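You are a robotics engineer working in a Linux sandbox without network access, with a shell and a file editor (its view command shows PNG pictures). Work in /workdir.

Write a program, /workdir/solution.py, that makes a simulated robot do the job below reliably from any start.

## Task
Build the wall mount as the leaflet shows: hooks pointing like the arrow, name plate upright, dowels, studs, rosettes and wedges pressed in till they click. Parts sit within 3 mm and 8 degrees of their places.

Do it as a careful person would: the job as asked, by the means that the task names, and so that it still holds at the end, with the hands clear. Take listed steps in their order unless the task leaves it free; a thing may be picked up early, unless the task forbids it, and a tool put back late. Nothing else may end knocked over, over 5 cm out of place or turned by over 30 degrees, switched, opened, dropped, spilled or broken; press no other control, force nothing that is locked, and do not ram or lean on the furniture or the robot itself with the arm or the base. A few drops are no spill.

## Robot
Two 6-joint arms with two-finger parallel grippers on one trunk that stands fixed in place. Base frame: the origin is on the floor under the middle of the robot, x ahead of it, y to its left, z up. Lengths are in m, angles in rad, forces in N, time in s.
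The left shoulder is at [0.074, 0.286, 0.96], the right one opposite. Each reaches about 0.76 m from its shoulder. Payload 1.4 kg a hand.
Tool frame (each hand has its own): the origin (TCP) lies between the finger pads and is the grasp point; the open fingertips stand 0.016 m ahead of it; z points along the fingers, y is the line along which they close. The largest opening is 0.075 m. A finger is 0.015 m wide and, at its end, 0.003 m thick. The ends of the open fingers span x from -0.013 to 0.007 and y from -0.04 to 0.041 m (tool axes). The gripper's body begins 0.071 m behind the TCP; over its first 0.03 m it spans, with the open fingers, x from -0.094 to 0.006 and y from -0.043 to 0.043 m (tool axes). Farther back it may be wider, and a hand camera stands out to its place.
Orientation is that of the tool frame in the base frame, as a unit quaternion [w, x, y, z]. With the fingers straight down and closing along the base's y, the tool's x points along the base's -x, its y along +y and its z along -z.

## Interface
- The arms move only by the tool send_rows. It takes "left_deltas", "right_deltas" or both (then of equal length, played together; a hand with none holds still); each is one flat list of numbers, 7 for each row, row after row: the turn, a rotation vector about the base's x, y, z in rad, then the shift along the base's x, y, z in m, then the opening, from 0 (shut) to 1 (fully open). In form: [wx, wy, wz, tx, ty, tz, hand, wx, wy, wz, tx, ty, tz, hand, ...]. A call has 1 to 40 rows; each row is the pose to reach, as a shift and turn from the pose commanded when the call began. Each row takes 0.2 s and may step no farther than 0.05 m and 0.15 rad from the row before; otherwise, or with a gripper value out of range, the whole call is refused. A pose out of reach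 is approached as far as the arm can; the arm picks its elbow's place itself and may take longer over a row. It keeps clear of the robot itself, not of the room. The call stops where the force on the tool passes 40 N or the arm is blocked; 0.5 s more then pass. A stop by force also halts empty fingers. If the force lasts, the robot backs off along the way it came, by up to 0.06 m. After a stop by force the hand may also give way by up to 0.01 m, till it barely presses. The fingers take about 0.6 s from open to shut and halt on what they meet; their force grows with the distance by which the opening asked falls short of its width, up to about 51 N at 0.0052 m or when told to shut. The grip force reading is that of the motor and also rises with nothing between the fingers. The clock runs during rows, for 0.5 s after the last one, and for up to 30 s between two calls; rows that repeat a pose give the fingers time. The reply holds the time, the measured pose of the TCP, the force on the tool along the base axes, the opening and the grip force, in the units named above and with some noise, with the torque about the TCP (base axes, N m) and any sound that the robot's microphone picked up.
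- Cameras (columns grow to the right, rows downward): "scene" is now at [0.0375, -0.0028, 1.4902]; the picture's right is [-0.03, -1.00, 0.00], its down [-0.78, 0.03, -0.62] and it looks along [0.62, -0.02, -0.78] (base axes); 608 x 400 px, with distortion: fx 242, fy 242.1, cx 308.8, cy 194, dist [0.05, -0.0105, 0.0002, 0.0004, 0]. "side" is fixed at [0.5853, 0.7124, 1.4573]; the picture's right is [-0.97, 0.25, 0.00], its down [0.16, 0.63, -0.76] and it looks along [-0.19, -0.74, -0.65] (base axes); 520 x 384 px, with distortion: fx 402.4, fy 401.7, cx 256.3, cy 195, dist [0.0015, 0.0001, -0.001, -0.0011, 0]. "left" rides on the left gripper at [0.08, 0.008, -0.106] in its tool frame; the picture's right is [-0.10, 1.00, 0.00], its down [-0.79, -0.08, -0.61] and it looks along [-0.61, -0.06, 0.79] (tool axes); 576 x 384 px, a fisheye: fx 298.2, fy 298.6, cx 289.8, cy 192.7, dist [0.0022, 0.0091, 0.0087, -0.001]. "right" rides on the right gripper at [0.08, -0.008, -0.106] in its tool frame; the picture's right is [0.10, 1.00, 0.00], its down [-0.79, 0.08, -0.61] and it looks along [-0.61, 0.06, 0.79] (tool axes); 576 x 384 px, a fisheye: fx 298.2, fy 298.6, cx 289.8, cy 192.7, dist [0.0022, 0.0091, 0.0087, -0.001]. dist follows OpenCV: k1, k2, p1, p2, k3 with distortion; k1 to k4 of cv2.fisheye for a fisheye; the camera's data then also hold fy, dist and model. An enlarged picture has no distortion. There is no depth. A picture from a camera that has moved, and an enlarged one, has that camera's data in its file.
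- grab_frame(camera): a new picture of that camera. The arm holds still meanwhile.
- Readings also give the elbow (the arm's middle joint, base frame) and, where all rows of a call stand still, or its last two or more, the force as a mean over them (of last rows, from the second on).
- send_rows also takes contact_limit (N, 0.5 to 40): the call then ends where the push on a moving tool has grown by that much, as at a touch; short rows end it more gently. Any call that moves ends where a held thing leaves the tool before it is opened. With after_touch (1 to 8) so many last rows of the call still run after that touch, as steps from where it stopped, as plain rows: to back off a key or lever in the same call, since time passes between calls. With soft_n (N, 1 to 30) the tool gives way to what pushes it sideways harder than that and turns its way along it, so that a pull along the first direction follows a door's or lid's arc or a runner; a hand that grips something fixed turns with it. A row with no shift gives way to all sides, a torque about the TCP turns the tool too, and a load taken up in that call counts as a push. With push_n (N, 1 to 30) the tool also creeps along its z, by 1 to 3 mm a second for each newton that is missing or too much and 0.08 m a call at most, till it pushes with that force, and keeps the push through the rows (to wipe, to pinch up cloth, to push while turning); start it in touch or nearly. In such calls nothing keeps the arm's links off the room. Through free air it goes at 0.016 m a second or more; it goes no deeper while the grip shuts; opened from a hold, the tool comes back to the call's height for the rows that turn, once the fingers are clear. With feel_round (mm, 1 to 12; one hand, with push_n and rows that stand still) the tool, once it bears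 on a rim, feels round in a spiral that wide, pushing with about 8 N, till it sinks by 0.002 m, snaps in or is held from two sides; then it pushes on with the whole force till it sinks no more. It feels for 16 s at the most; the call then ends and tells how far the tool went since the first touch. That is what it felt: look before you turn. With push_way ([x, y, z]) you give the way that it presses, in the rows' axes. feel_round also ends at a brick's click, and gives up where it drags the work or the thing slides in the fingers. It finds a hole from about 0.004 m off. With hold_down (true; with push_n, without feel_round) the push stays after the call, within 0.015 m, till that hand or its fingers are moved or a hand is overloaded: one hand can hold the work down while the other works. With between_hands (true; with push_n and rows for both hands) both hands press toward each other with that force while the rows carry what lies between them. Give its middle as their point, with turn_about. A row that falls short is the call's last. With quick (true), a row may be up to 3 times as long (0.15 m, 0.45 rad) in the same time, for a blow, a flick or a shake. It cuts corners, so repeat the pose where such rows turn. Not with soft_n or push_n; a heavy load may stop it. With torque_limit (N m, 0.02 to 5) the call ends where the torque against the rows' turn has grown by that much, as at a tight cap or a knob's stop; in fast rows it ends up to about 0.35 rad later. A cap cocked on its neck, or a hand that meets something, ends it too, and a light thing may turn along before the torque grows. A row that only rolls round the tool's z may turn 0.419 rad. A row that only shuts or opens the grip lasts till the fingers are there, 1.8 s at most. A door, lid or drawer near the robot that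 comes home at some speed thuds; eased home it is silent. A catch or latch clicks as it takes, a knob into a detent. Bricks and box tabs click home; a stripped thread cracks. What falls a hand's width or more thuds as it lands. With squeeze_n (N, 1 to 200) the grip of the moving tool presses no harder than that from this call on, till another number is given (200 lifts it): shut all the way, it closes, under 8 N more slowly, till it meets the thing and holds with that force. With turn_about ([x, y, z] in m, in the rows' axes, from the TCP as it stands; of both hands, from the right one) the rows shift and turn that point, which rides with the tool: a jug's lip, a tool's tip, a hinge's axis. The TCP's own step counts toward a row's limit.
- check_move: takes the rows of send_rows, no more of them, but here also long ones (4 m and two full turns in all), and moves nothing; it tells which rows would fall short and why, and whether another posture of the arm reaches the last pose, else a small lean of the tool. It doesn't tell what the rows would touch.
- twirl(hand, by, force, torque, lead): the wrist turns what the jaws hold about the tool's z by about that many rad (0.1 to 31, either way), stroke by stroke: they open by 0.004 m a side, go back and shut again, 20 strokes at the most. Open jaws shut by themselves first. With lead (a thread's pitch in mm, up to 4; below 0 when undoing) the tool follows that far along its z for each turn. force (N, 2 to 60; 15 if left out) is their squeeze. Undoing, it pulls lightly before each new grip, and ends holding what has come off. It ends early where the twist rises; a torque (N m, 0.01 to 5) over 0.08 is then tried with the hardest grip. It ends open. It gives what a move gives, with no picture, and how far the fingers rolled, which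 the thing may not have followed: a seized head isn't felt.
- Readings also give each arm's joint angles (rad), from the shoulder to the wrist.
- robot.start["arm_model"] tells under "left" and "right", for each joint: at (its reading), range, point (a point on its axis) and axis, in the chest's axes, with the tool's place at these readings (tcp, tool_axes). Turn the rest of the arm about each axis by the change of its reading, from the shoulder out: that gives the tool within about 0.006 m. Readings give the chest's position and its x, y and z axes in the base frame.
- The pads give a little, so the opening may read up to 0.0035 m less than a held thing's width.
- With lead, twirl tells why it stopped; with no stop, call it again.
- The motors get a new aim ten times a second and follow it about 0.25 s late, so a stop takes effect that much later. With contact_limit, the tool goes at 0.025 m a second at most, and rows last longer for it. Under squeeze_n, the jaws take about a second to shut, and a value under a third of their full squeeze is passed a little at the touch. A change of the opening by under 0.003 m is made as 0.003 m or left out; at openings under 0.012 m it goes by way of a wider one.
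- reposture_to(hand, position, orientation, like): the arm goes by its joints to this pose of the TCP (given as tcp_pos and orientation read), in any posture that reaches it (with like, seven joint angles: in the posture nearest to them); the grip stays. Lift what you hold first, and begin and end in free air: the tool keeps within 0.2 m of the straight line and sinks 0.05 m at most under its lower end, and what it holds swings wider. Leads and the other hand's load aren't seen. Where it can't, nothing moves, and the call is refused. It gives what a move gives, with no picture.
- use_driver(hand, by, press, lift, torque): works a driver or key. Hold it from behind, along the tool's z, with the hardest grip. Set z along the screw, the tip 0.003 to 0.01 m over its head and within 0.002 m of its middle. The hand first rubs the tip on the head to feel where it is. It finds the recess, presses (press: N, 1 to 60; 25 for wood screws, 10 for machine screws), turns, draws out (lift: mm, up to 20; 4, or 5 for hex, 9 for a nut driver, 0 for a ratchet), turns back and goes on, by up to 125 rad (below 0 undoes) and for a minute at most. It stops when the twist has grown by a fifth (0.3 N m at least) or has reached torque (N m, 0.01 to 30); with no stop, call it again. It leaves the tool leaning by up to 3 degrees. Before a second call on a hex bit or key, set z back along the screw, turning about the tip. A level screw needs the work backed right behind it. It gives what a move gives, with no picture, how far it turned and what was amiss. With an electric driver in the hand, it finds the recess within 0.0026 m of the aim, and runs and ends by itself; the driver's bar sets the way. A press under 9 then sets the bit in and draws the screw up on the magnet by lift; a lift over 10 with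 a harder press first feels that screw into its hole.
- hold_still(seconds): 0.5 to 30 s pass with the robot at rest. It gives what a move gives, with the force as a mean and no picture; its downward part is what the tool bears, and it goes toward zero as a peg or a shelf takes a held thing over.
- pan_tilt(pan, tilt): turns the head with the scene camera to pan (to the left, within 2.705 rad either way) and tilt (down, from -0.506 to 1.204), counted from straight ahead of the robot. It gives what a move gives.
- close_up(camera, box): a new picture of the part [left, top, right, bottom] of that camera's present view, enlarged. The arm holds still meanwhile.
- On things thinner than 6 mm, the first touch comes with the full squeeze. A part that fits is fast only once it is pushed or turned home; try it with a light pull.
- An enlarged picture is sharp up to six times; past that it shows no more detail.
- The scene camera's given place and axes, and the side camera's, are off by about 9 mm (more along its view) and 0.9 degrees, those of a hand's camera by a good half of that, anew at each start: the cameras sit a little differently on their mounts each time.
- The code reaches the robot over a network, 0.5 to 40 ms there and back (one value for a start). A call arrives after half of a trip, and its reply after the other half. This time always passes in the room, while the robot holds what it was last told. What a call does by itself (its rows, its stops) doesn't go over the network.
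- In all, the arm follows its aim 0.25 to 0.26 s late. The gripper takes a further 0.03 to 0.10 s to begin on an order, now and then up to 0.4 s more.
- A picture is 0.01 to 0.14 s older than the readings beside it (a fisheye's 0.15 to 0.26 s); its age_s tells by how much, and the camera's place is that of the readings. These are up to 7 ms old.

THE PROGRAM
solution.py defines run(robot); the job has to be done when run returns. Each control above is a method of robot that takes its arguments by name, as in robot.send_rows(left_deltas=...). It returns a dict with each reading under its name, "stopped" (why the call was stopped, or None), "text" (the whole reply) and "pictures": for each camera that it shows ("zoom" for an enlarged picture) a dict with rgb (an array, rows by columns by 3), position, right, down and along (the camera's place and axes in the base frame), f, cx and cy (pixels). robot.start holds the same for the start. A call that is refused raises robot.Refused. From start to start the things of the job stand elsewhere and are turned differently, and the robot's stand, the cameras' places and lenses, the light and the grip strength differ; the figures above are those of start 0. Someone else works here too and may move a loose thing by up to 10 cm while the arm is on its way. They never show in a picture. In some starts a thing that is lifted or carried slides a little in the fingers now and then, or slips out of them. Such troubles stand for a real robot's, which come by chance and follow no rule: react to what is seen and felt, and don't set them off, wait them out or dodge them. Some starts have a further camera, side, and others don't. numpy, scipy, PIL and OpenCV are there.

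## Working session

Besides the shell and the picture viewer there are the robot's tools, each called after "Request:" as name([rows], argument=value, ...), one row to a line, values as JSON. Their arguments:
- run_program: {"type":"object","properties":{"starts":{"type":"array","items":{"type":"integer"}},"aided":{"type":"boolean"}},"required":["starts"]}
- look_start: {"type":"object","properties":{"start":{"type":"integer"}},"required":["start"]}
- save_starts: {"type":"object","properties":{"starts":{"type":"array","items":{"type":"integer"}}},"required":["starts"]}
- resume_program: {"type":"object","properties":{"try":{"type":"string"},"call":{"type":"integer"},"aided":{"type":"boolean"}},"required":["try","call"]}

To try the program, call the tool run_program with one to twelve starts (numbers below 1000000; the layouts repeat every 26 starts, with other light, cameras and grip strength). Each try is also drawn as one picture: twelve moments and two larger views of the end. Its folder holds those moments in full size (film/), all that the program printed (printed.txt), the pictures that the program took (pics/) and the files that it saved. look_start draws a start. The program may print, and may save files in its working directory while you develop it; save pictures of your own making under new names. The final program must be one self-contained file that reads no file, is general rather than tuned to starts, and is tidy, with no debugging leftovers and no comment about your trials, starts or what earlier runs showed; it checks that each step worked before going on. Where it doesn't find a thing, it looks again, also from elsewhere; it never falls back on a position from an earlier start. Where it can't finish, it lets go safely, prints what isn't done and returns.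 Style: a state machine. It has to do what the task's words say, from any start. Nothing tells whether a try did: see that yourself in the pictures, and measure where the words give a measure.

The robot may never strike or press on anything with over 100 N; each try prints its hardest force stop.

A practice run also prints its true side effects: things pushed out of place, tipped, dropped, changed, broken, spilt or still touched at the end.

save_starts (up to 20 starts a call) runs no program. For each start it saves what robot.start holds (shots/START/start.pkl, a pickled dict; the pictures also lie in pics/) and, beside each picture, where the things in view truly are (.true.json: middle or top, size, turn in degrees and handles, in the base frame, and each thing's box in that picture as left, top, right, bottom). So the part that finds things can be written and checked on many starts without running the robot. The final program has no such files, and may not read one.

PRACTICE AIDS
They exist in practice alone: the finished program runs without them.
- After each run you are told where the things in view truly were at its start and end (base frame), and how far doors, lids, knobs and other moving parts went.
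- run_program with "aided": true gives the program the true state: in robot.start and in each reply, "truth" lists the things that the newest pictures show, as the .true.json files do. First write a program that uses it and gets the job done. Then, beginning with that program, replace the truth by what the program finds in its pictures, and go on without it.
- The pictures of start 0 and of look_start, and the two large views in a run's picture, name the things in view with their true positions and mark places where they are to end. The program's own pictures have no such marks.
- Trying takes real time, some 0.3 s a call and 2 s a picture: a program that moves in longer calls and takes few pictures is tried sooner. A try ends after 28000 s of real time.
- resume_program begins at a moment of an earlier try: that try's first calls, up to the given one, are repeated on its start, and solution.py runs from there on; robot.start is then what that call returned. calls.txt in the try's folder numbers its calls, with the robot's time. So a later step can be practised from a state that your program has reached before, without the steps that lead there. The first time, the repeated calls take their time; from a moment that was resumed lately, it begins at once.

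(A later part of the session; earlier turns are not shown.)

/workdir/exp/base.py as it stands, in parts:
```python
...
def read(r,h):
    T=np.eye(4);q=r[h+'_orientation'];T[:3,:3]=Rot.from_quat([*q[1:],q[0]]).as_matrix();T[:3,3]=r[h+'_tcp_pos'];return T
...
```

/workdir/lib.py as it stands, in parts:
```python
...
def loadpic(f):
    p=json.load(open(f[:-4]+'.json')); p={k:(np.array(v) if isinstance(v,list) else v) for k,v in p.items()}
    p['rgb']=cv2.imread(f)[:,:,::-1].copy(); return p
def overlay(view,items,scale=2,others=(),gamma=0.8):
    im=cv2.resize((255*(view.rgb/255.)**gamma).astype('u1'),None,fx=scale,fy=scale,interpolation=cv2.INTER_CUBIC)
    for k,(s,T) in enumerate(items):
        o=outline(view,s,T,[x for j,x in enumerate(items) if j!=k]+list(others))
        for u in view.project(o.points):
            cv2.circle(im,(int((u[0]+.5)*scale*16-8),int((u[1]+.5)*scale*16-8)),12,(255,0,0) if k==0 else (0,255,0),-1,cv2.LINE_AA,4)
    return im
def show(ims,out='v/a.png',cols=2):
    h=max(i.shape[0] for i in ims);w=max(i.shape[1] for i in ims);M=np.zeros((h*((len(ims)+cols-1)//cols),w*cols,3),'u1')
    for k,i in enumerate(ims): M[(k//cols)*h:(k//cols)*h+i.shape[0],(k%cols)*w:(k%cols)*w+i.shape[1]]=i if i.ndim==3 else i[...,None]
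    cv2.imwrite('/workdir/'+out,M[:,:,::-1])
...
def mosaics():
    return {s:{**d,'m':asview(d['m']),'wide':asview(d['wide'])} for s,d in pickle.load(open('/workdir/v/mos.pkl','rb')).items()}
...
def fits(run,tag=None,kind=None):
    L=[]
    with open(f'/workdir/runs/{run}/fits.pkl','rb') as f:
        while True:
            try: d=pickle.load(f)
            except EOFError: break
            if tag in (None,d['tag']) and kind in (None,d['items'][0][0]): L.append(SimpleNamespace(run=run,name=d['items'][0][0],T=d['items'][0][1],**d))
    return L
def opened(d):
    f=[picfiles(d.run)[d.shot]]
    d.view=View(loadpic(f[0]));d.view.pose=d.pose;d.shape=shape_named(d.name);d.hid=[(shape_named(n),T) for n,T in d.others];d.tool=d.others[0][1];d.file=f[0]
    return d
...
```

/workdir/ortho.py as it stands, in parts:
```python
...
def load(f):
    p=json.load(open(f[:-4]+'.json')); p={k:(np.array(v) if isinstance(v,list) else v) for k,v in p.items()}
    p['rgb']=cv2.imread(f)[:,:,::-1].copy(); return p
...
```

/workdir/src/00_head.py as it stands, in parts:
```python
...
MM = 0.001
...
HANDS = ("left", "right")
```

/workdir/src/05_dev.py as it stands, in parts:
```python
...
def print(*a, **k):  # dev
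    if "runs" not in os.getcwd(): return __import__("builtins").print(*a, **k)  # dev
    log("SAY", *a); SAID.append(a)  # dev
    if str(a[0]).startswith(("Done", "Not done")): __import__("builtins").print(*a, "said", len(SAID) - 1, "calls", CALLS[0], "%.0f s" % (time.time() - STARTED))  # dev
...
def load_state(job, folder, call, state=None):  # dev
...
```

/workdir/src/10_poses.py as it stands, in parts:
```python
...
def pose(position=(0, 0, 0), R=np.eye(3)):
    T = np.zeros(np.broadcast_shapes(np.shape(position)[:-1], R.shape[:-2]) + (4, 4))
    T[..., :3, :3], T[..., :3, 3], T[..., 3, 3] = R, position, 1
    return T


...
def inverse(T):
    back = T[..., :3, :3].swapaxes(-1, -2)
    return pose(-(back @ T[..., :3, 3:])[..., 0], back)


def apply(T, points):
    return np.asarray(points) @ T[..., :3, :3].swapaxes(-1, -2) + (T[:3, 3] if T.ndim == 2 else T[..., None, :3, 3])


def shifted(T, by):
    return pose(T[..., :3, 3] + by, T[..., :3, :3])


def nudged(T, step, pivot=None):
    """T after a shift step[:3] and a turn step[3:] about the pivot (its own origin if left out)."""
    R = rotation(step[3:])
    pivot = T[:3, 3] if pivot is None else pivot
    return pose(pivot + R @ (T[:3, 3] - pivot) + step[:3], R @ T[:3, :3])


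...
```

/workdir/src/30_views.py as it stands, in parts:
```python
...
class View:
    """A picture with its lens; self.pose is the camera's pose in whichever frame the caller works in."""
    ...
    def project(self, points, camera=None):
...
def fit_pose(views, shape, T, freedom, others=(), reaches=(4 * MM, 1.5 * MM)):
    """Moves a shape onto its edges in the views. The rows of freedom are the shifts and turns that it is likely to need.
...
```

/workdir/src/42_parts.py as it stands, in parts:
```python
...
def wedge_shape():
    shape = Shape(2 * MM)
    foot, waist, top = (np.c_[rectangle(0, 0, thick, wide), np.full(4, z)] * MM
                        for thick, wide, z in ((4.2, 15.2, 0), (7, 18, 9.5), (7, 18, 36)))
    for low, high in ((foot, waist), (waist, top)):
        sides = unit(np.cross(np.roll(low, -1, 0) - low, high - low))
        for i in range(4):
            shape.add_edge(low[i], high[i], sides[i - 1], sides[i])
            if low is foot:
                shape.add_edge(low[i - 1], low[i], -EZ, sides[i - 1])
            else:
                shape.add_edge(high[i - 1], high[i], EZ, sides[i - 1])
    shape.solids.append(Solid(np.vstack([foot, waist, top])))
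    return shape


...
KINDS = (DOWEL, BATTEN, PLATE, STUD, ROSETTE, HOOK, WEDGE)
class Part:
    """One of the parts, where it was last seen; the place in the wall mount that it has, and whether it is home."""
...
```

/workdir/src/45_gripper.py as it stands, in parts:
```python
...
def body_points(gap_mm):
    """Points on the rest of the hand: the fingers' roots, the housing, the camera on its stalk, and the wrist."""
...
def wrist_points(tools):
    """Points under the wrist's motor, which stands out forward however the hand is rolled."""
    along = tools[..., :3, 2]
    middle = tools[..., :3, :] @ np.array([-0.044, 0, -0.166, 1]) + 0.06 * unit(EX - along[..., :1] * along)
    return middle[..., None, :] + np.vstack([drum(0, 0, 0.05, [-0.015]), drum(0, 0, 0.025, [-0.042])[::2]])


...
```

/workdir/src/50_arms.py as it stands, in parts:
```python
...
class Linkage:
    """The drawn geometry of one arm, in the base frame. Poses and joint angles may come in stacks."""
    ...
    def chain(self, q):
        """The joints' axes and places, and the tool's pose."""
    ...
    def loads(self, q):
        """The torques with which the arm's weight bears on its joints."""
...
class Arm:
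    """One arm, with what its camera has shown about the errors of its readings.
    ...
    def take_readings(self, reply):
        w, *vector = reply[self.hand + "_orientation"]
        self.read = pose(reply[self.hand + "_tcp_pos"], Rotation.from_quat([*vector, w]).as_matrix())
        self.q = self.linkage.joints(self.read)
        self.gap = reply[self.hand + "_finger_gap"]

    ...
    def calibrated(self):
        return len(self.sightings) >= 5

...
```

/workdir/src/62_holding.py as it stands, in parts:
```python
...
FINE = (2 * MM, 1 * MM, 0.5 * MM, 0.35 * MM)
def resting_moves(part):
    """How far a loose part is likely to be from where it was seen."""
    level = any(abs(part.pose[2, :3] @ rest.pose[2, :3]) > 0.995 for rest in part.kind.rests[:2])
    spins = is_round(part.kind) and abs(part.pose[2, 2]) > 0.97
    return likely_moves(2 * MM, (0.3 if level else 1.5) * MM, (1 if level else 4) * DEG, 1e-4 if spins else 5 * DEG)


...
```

View /workdir/v/a.png

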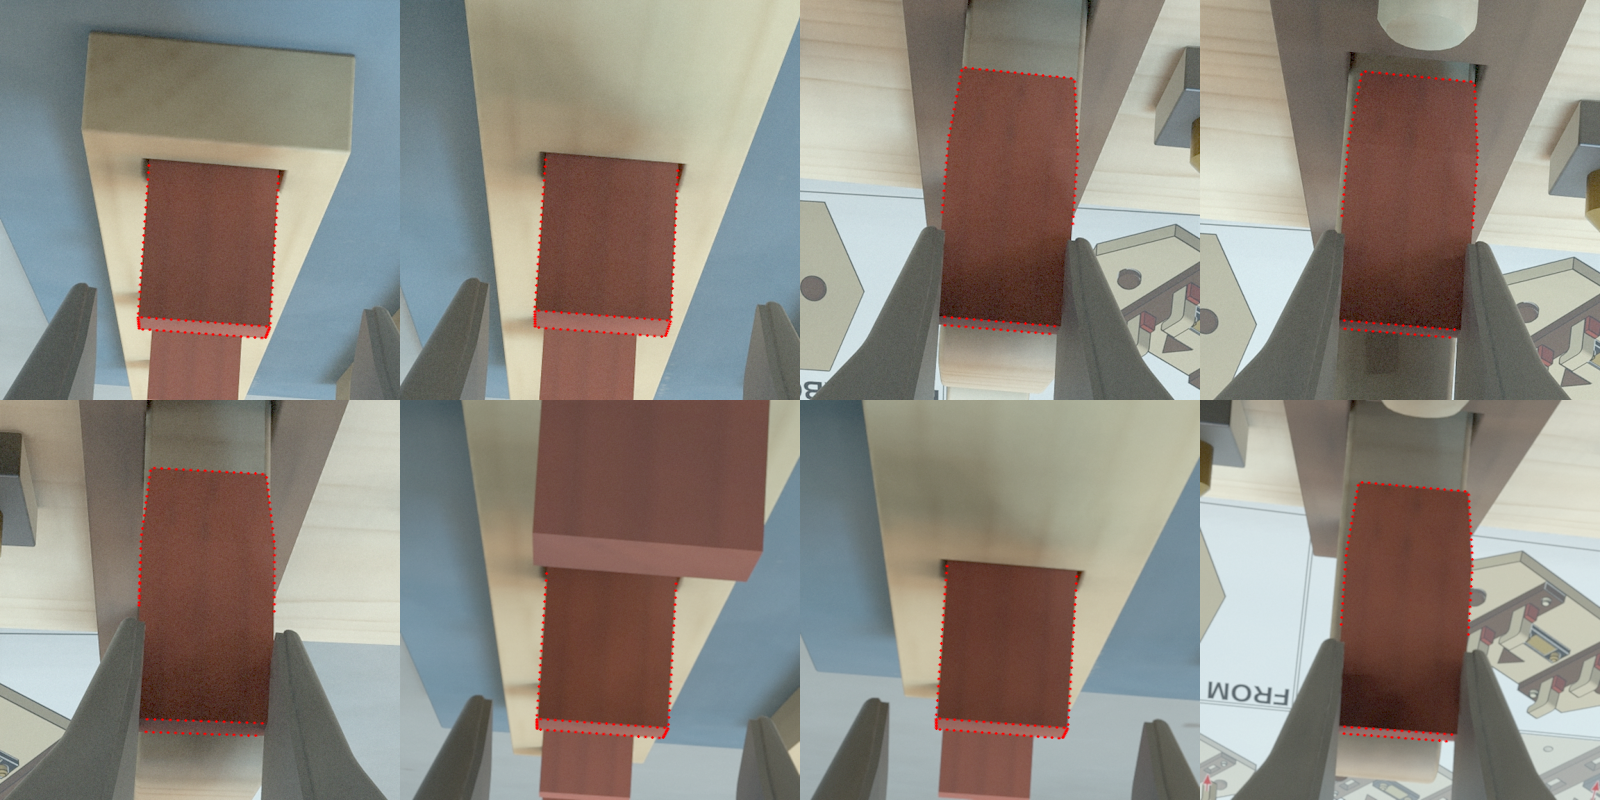

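```bash
cd /workdir && cat > /tmp/e.py <<'E'
import sys; sys.path.insert(0,'/workdir'); from ed import *
sub('42_parts.py','((4.2, 15.2, 0), (7, 18, 9.5), (7, 18, 36))','((4.6, 16, 0), (7, 18, 11), (7, 18, 36))')
E
python3 /tmp/e.py; A=1 W=230 ./lg 014_start7 '/found dowel/{print} /route dowel/{n++} n>=1 && /^(route|plan|SAY|== (APP|REC))|  #.*(stopped|blocked)/{print; k++} k>26{exit}'; ls runs/014_start7 runs/014_start7/film | head -40
```

```text
found dowel 1.051 [-124.1 -437.6   -5. ] [0.09 1.   0.  ] 86.244
found dowel 1.063 [  91.9 -224.2   17. ] [0. 0. 1.] 0.05
found dowel 1.206 [-186.3 -255.    17. ] [0. 0. 1.] 0.055
found dowel 1.167 [-186.4 -208.1   17. ] [0. 0. 1.] 0.008
route dowel 2.476 [(np.int64(1), [79.0, 75.0, 6.0], 1.0)]
route dowel 1.225 [(np.int64(1), [79.0, -75.0, 6.0], 1.0)]
plan right 1.225 width 12.0 ('+30/30', 7.0, array([  91.9, -224.2,    0. ])) ('+30/-0', 7.0, array([ 79., -75.,   6.])) grip [-4.634  0.    33.026]
== APPROACH dowel 95 s, cpu 16, 436 MB
route dowel 1.383 [(np.int64(0), [79.0, 75.0, 6.0], 1.0)]
plan left 1.383 width 12.0 ('+40/-45', 7.0, array([-186.4, -208.1,    0. ])) ('+40/-0', 7.0, array([79., 75.,  6.])) grip [-5.354 -0.    34.825]
== APPROACH dowel 167 s, cpu 21, 436 MB
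route dowel 1.001 [(np.int64(1), [-79.0, -75.0, 6.0], 1.0)]
plan right 1.001 width 12.0 ('-0/0', 7.0, array([-186.3, -255. ,    0. ])) ('+0/-0', 7.0, array([-79., -75.,   6.])) grip [ 1.  0. 34.]
== APPROACH dowel 242 s, cpu 27, 436 MB
route dowel 2.157 [(np.int64(1), [-79.0, 75.0, 6.0], 1.0)]
plan right 2.157 width 12.0 ('-25/-95', 4.5, array([-122.7, -420.7,   -5. ])) ('+65/15', 7.0, array([-79.,  75.,   6.])) grip [-12.385   0.     32.017]
== APPROACH dowel 333 s, cpu 32, 436 MB
  #166 t218 right 16  at [-136.4 -457.6   91.8] F [-1.1, -0.2, 0.6] gap 20.5/0 stopped in row 14 (right hand): the force on the tool passed its limit at 40 N (the readings are from after the stop); the commanded pose is now the m
SAY approach: the right hand did not get through: stopped in row 14 (right hand): the force on the tool passed its limit at 40 N (the readings are from after the stop); the commanded pose is now the measured one
== RECOVER dowel 337 s, cpu 32, 436 MB
route dowel 2.157 [(np.int64(1), [-79.0, 75.0, 6.0], 1.0)]
plan right 2.157 width 12.0 ('-25/-95', 4.5, array([-122.7, -420.7,   -5. ])) ('+65/15', 7.0, array([-79.,  75.,   6.])) grip [-12.385   0.     32.017]
== APPROACH dowel 344 s, cpu 35, 436 MB
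  #173 t227 right 16  at [-138.8 -459.4   98.3] F [1.0, -1.0, 0.1] gap 20.5/0 the right forearm leant on something, up to 39 N stopped in row 13 (right hand): the arm was blocked; the commanded pose is now the measured one
SAY approach: the right hand did not get through: stopped in row 13 (right hand): the arm was blocked; the commanded pose is now the measured one
== RECOVER dowel 348 s, cpu 35, 436 MB
route dowel 2.157 [(np.int64(1), [-79.0, 75.0, 6.0], 1.0)]
plan right 2.157 width 12.0 ('-25/-95', 4.5, array([-122.7, -420.7,   -5. ])) ('+65/15', 7.0, array([-79.,  75.,   6.])) grip [-12.385   0.     32.017]
== APPROACH dowel 356 s, cpu 37, 436 MB
  #180 t236 right 16  at [-150.  -462.4  119.6] F [1.6, -3.4, 0.2] gap 20.5/0 the right forearm leant on something, up to 38 N stopped in row 13 (right hand): the arm was blocked; the commanded pose is now the measured one
SAY approach: the right hand did not get through: stopped in row 13 (right hand): the arm was blocked; the commanded pose is now the measured one
runs/014_start7:
calls.txt
dbg
film
film.png
fits.pkl
log.txt
pics
printed.txt
solution.py
states.pkl

runs/014_start7/film:
00_0s.png
01_44s.png
02_101s.png
03_148s.png
04_204s.png
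05_295s.png
06_388s.png
07_525s.png
08_620s.png
09_691s.png
10_786s.png
11_863s.png
```

```bash
cd /workdir && grep -m3 -E "^tray " runs/014_start7/log.txt; ls runs/014_start7/pics | head -8; cat > exp/s6.py <<'E'
from lib import *
a=cv2.imread('runs/014_start7/pics/000_scene.png');b=cv2.imread('runs/014_start7/film/05_295s.png');print(b.shape)
show([cv2.resize(a,None,fx=1.3,fy=1.3)[...,::-1],cv2.resize(b,(790,int(790*b.shape[0]/b.shape[1])))[...,::-1]])
L=Linkage(-1)
for s in ('start0',): pass
E
./py exp/s6.py; grep -n -A12 "#166 " runs/014_start7/calls.txt | head -5; sed -n 166,167p runs/014_start7/calls.txt | cut -c1-400
```

```text
tray [ 0.54  -0.063  0.748] 0.04 0.826
tray at [-0.1 -0.0 -0.0 | 0.0 0.0 -0.0] 0.837
tray at [-0.0 -0.0 -0.0 | 0.0 0.0 -0.0] 0.83
000_left.json
000_left.png
000_right.json
000_right.png
000_scene.json
000_scene.png
000_side.json
000_side.png
(400, 640, 3)
166 217.9 s send_rows
167 221.6 s send_rows
```

View /workdir/v/a.png

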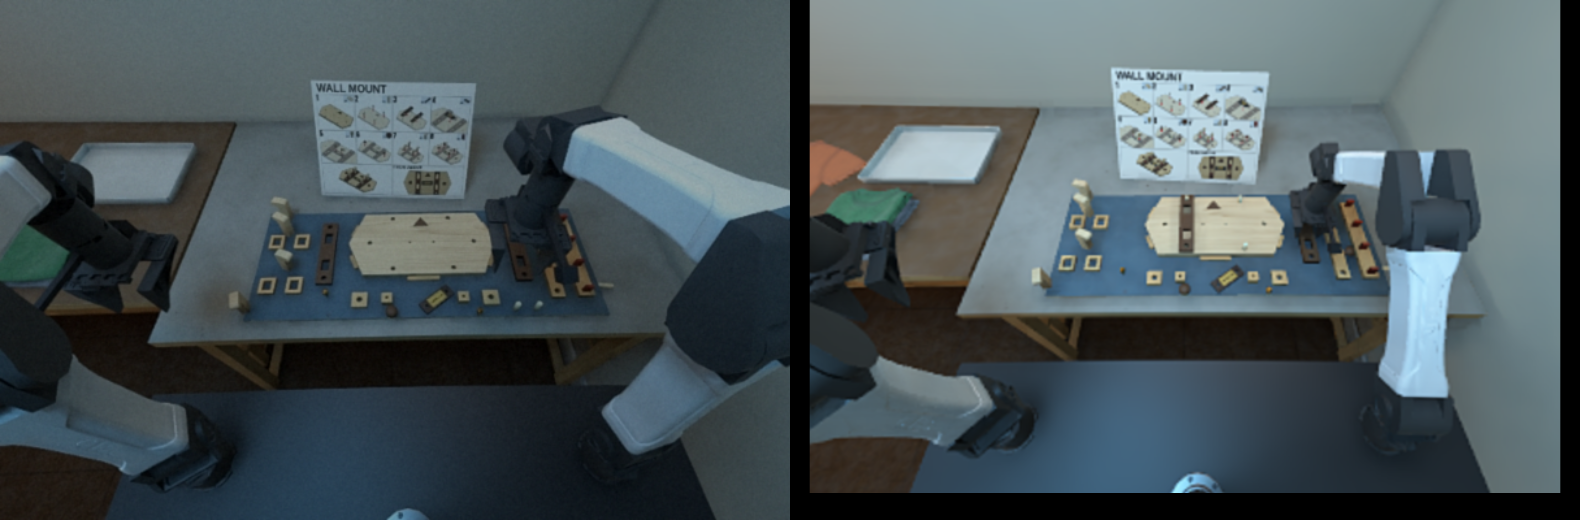

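```bash
cd /workdir && cat > exp/s6.py <<'E'
from lib import *
job=SimpleNamespace(rig=SimpleNamespace(arms=[Arm(h) for h in HANDS]))
for call in (166,173,180):
    load_state(job,'runs/014_start7',call,'RECOVER');a=job.rig.arms[1]
    true=a.q+a.errors[:6]+a.errors[6:12]*a.linkage.loads(a.q)
    ax,pts,tool=a.linkage.chain(true);B=shifted(a.base,a.errors[12:])
    print(call,a.q.round(2),'\n',(apply(B,pts)*1000).round(),ax[3].round(2),(B@tool)[:3,2].round(2),(apply(B@tool,body_points(20))[:,1].min()*1000).round(),(wrist_points((B@tool)[None])[0,:,1].min()*1000).round())
v=View(loadpic('runs/014_start7/pics/000_scene.png'));v.pose=job.rig.head.pose@inverse(job.rig.head.told)@v.told
im=cv2.resize((255*(v.rgb/255)**.6).astype('u1'),None,fx=2,fy=2,interpolation=cv2.INTER_CUBIC)
for y,c in ((-.62,(255,0,0)),(-.66,(0,255,0)),(-.70,(0,0,255))):
    for p in [*[(x,y,-.751) for x in np.arange(-.5,.6,.03)],*[(.57,y,z) for z in np.arange(0,.8,.03)]]:
        u=v.project(np.array(p));cv2.circle(im,(int(u[0]*2+1),int(u[1]*2+1)),1,c,-1)
show([im[:,600:]],cols=1)
E
./py exp/s6.py
```

```text
166 [-0.74  0.97  1.08  1.37  1.28  0.77] 
 [[-480. -251.  209.]
 [-465. -265.  209.]
 [-306. -414.  358.]
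 [-127. -580.  296.]
 [-142. -566.  225.]
 [-142. -566.  225.]] [0.68 0.73 0.  ] [ 0.03  0.41 -0.91] -611.0 -617.0
173 [-0.74  0.95  1.09  1.38  1.29  0.74] 
 [[-480. -251.  209.]
 [-465. -265.  209.]
 [-308. -411.  362.]
 [-128. -578.  305.]
 [-142. -565.  234.]
 [-142. -565.  234.]] [0.68 0.73 0.  ] [ 0.02  0.39 -0.92] -610.0 -616.0
180 [-0.75  0.89  1.11  1.4   1.31  0.65] 
 [[-480. -251.  209.]
 [-465. -265.  209.]
 [-317. -406.  377.]
 [-137. -576.  330.]
 [-150. -564.  258.]
 [-150. -564.  258.]] [0.69 0.72 0.  ] [ 0.03  0.37 -0.93] -608.0 -615.0
```

View /workdir/v/a.png

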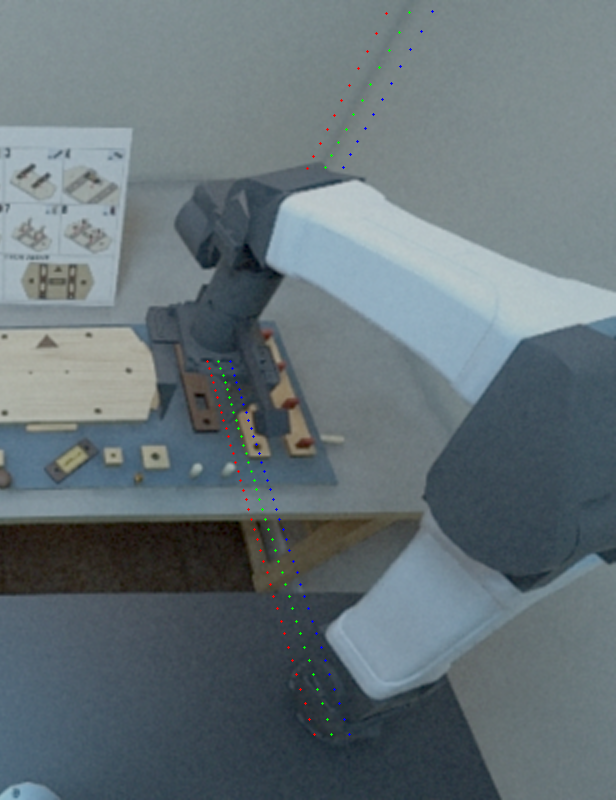

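```bash
cd /workdir && cat > exp/s6.py <<'E'
from lib import *
M=mosaics();print(M[0].keys())
for s,d in M.items(): print(s,(inverse(d['base'])[:3,3]).round(3),end=' | ')
a=Arm('right');print();print(a.linkage.chain(a.parked)[1].round(3),a.parked)
ims=[cv2.resize(cv2.imread(f'shots/{s}/pics/000_scene.png')[:,300:,::-1],None,fx=.65,fy=.65) for s in range(20) if os.path.exists(f'shots/{s}/pics/000_scene.png')]
show(ims,cols=7)
E
./py exp/s6.py
```

```text
dict_keys(['m', 'wide', 'c', 'truth'])Traceback (most recent call last):
  File "/workdir/exp/s6.py", line 3, in <module>
    for s,d in M.items(): print(s,(inverse(d['base'])[:3,3]).round(3),end=' | ')
                                           ~^^^^^^^^
KeyError: 'base'
```

View /workdir/v/a.png

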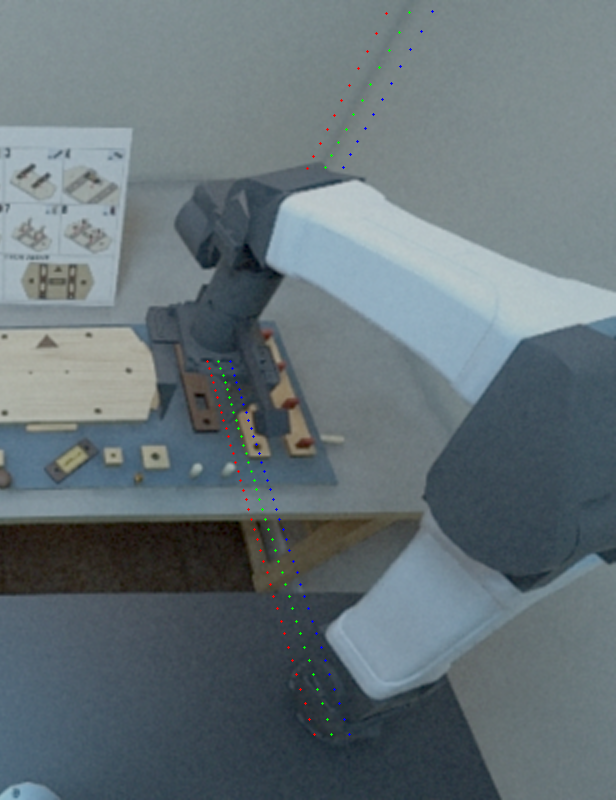

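```bash
cd /workdir && sed -i "s/(inverse(d\['base'\])\[:3,3\]).round(3)/np.round(d['c'],3)/" exp/s6.py && ./py exp/s6.py; ls shots
```

```text
dict_keys(['m', 'wide', 'c', 'truth'])
0 [ 0.538 -0.052  0.751] | 1 [ 0.488 -0.002  0.751] | 2 [0.538 0.048 0.751] | 3 [ 0.488 -0.102  0.751] | 4 [0.538 0.048 0.751] | 5 [0.588 0.098 0.751] | 6 [0.438 0.048 0.751] | 7 [ 0.538 -0.052  0.751] | 8 [0.588 0.098 0.751] | 9 [0.588 0.048 0.751] | 10 [0.538 0.048 0.751] | 11 [ 0.538 -0.052  0.751] | 12 [ 0.588 -0.102  0.751] | 13 [ 0.538 -0.002  0.751] | 14 [0.488 0.048 0.751] | 15 [ 0.488 -0.002  0.751] | 16 [0.438 0.098 0.751] | 17 [0.488 0.048 0.751] | 18 [0.438 0.048 0.751] | 19 [ 0.538 -0.002  0.751] | 
[[ 0.06  -0.3    0.96 ]
 [ 0.074 -0.314  0.96 ]
 [ 0.068 -0.309  1.224]
 [ 0.241 -0.487  1.27 ]
 [ 0.241 -0.487  1.196]
 [ 0.241 -0.487  1.196]] [-0.8034 -0.03    1.6559  1.5157  1.5708 -0.4034]
0
1
10
11
12
13
14
15
16
17
18
19
2
3
4
5
6
7
8
9
```

```bash
cd /workdir && cat > exp/s6.py <<'E'
from lib import *
M=mosaics();ims=[];L=Linkage(-1)
for s in range(20):
    st=pickle.load(open(f'shots/{s}/start.pkl','rb'));a=Arm('right');a.take_readings(st);b=Arm('left');b.take_readings(st)
    print(s,(L.chain(a.q)[1][3]-M[s]['c']).round(2),a.read[:3,3].round(2),b.read[:3,3].round(2),end=' | ' if s%2==0 else '\n')
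for s in (5,8,16,3,12,2):
    v=M[s]['wide'];im=cv2.resize((255*(v.rgb/255)**.6).astype('u1'),None,fx=1.3,fy=1.3,interpolation=cv2.INTER_CUBIC)
    for y,c in ((-.62,(255,0,0)),(-.66,(0,255,0))):
        for p in [*[(x,y,-.751) for x in np.arange(-.5,.0,.03)],*[(.57,y,z) for z in np.arange(0,.8,.03)]]:
            u=v.project(np.array(p));cv2.circle(im,(int(u[0]*1.3),int(u[1]*1.3)),1,c,-1)
    ims.append(im[:,380:])
show(ims,cols=3)
E
./py exp/s6.py
```

```text
0 [-0.26 -0.44  0.5 ] [ 0.24 -0.49  1.01] [0.27 0.05 0.97] | 1 [-0.16 -0.42  0.46] [ 0.28 -0.43  0.97] [0.33 0.22 1.  ]
2 [-0.2  -0.46  0.46] [ 0.29 -0.42  0.97] [0.3  0.25 0.97] | 3 [-0.19 -0.37  0.46] [ 0.25 -0.47  0.97] [0.32 0.11 0.97]
4 [-0.2  -0.46  0.46] [ 0.29 -0.41  0.97] [0.32 0.23 1.01] | 5 [-0.27 -0.54  0.49] [ 0.27 -0.44  1.  ] [0.28 0.18 1.03]
6 [-0.11 -0.48  0.46] [ 0.28 -0.43  0.97] [0.29 0.16 1.03] | 7 [-0.16 -0.15  0.46] [ 0.34 -0.21  0.97] [0.28 0.44 0.97]
8 [-0.25 -0.51  0.49] [ 0.29 -0.42  1.  ] [0.31 0.24 1.  ] | 9 [-0.26 -0.48  0.49] [ 0.28 -0.44  1.  ] [0.24 0.49 1.  ]
10 [-0.2  -0.45  0.46] [ 0.29 -0.41  0.97] [0.31 0.24 1.02] | 11 [-0.15 -0.14  0.46] [ 0.34 -0.19  0.97] [0.32 0.1  0.97]
12 [-0.21 -0.11  0.46] [ 0.33 -0.21  0.97] [0.32 0.11 0.97] | 13 [-0.22 -0.45  0.46] [ 0.27 -0.45  0.97] [0.35 0.19 0.97]
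14 [-0.17 -0.49  0.46] [ 0.27 -0.45  0.97] [0.3  0.14 0.97] | 15 [-0.1  -0.2   0.46] [ 0.34 -0.2   0.97] [0.32 0.11 0.97]
16 [-0.12 -0.12  0.46] [ 0.27 -0.02  0.97] [0.32 0.23 0.97] | 17 [-0.17 -0.48  0.5 ] [ 0.28 -0.44  1.01] [0.3  0.15 0.97]
18 [-0.13 -0.13  0.49] [ 0.26 -0.08  1.  ] [0.34 0.19 0.97] | 19 [-0.22 -0.44  0.46] [ 0.27 -0.44  0.97] [0.31 0.13 0.97]
```

View /workdir/v/a.png

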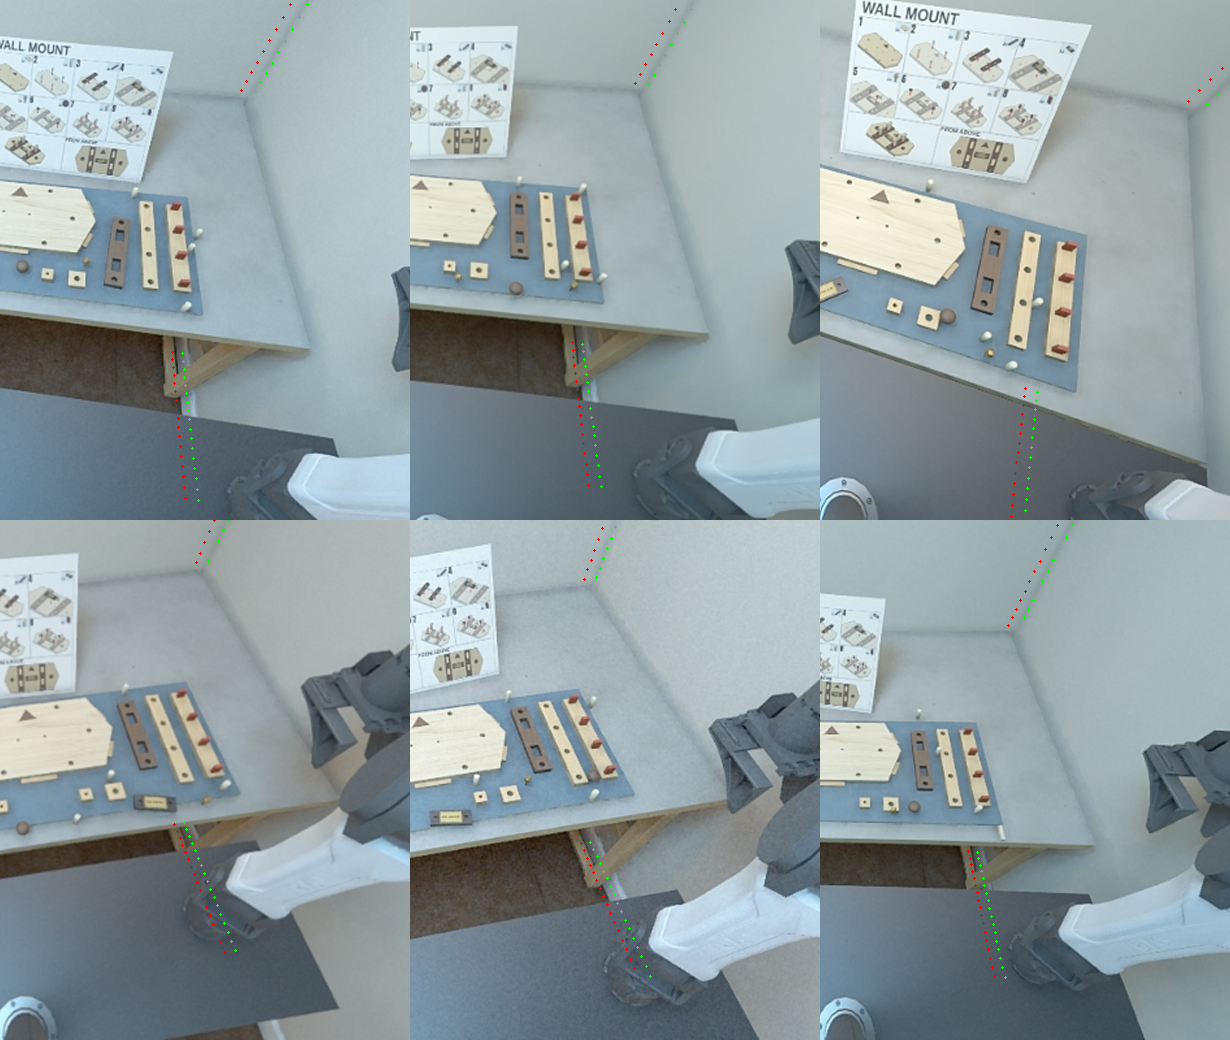

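```bash
cd /workdir
cat > exp/s9.py <<'E'
from lib import *
import collections
S=collections.defaultdict(list);bad=[]
for run in ['014_start37','014_start41','014_start45','014_start7']:
    for d in fits(run,'refit'):
        if d.name in ('dowel','batten','plate') and d.call%3: continue
        opened(d);kind=next(k for k in KINDS if k.name==d.name)
        if not d.view.fisheye: d.view.faint=.07
        p=Part(kind,d.T);mv=resting_moves(p)
        def sup(T):
            T,_=fit_pose([d.view],d.shape,T,mv,d.hid,(5*MM,2*MM));T,_=fit_pose([d.view],d.shape,T,mv,d.hid,FINE[1:3]);T,w=fit_pose([d.view],d.shape,T,mv*.1,d.hid,FINE[2:3]);return w.sum()/(len(w)+3),T,len(w)
        s,T,n=sup(d.T);S[d.name].append(s)
        if s<.6: bad.append((s,n,d,T))
        else: del d.view
        if d.name=='hook' and s>=.6:
            opened(d);d.view.faint=.07;S['flipped'].append(sup(nudged(d.T,np.r_[0,0,0,0,0,np.pi],apply(d.T,d.shape.middle)))[0]);del d.view
for k,v in S.items(): print(k,len(v),np.percentile(v,[0,10,50,90,100]).round(2))
bad.sort(key=lambda b:b[0])
for s,n,d,T in bad: print(round(s,2),n,d.run,d.call,d.name,(T[:3,3]*1000).round())
show([overlay(d.view,[(d.shape,T)],300/max(d.view.size),d.hid,.6) for s,n,d,T in bad[:10]],cols=5)
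E
./py exp/s9.py
```

```text
dowel 20 [0.   0.7  0.78 0.85 0.88]
batten 12 [0.62 0.68 0.74 0.81 0.82]
plate 8 [0.64 0.66 0.74 0.85 0.87]
stud 36 [0.17 0.76 0.82 0.87 0.9 ]
rosette 39 [0.38 0.59 0.83 0.9  0.93]
hook 53 [0.45 0.52 0.73 0.86 0.93]
flipped 43 [0.31 0.33 0.47 0.59 0.66]
wedge 57 [0.39 0.62 0.88 0.92 0.93]
0.0 1 014_start41 843 dowel [ 79. -75.   6.]
0.17 101 014_start41 322 stud [ -65. -424.  -11.]
0.38 89 014_start37 406 rosette [-179.  119.   -0.]
0.39 72 014_start7 655 wedge [-144.   -5.    8.]
0.45 85 014_start41 848 hook [ 44. -75.  18.]
0.46 95 014_start7 566 hook [-170.  420.   -0.]
0.47 88 014_start37 365 rosette [-179.  116.   -0.]
0.5 42 014_start45 520 hook [-142.  262.   -0.]
0.51 87 014_start7 572 hook [106. 368.   1.]
0.51 62 014_start37 530 hook [ 43. -75.  20.]
0.51 75 014_start37 787 hook [-37. -76.  20.]
0.54 60 014_start45 474 rosette [  1. 138.  10.]
0.55 72 014_start41 838 hook [-38.  75.  20.]
0.55 65 014_start7 607 wedge [-53. -79.  23.]
0.55 59 014_start7 616 wedge [ -75. -378.    0.]
0.55 83 014_start45 659 hook [-37.  73.  19.]
0.56 87 014_start37 786 hook [ 44. -75.  20.]
0.57 114 014_start45 523 hook [-129.  419.    0.]
0.58 62 014_start7 557 rosette [  1. 138.  10.]
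0.58 59 014_start7 581 wedge [-145. -378.    0.]
0.58 59 014_start7 584 wedge [-145. -378.    0.]
0.59 60 014_start7 397 rosette [  -1. -132.   10.]
```

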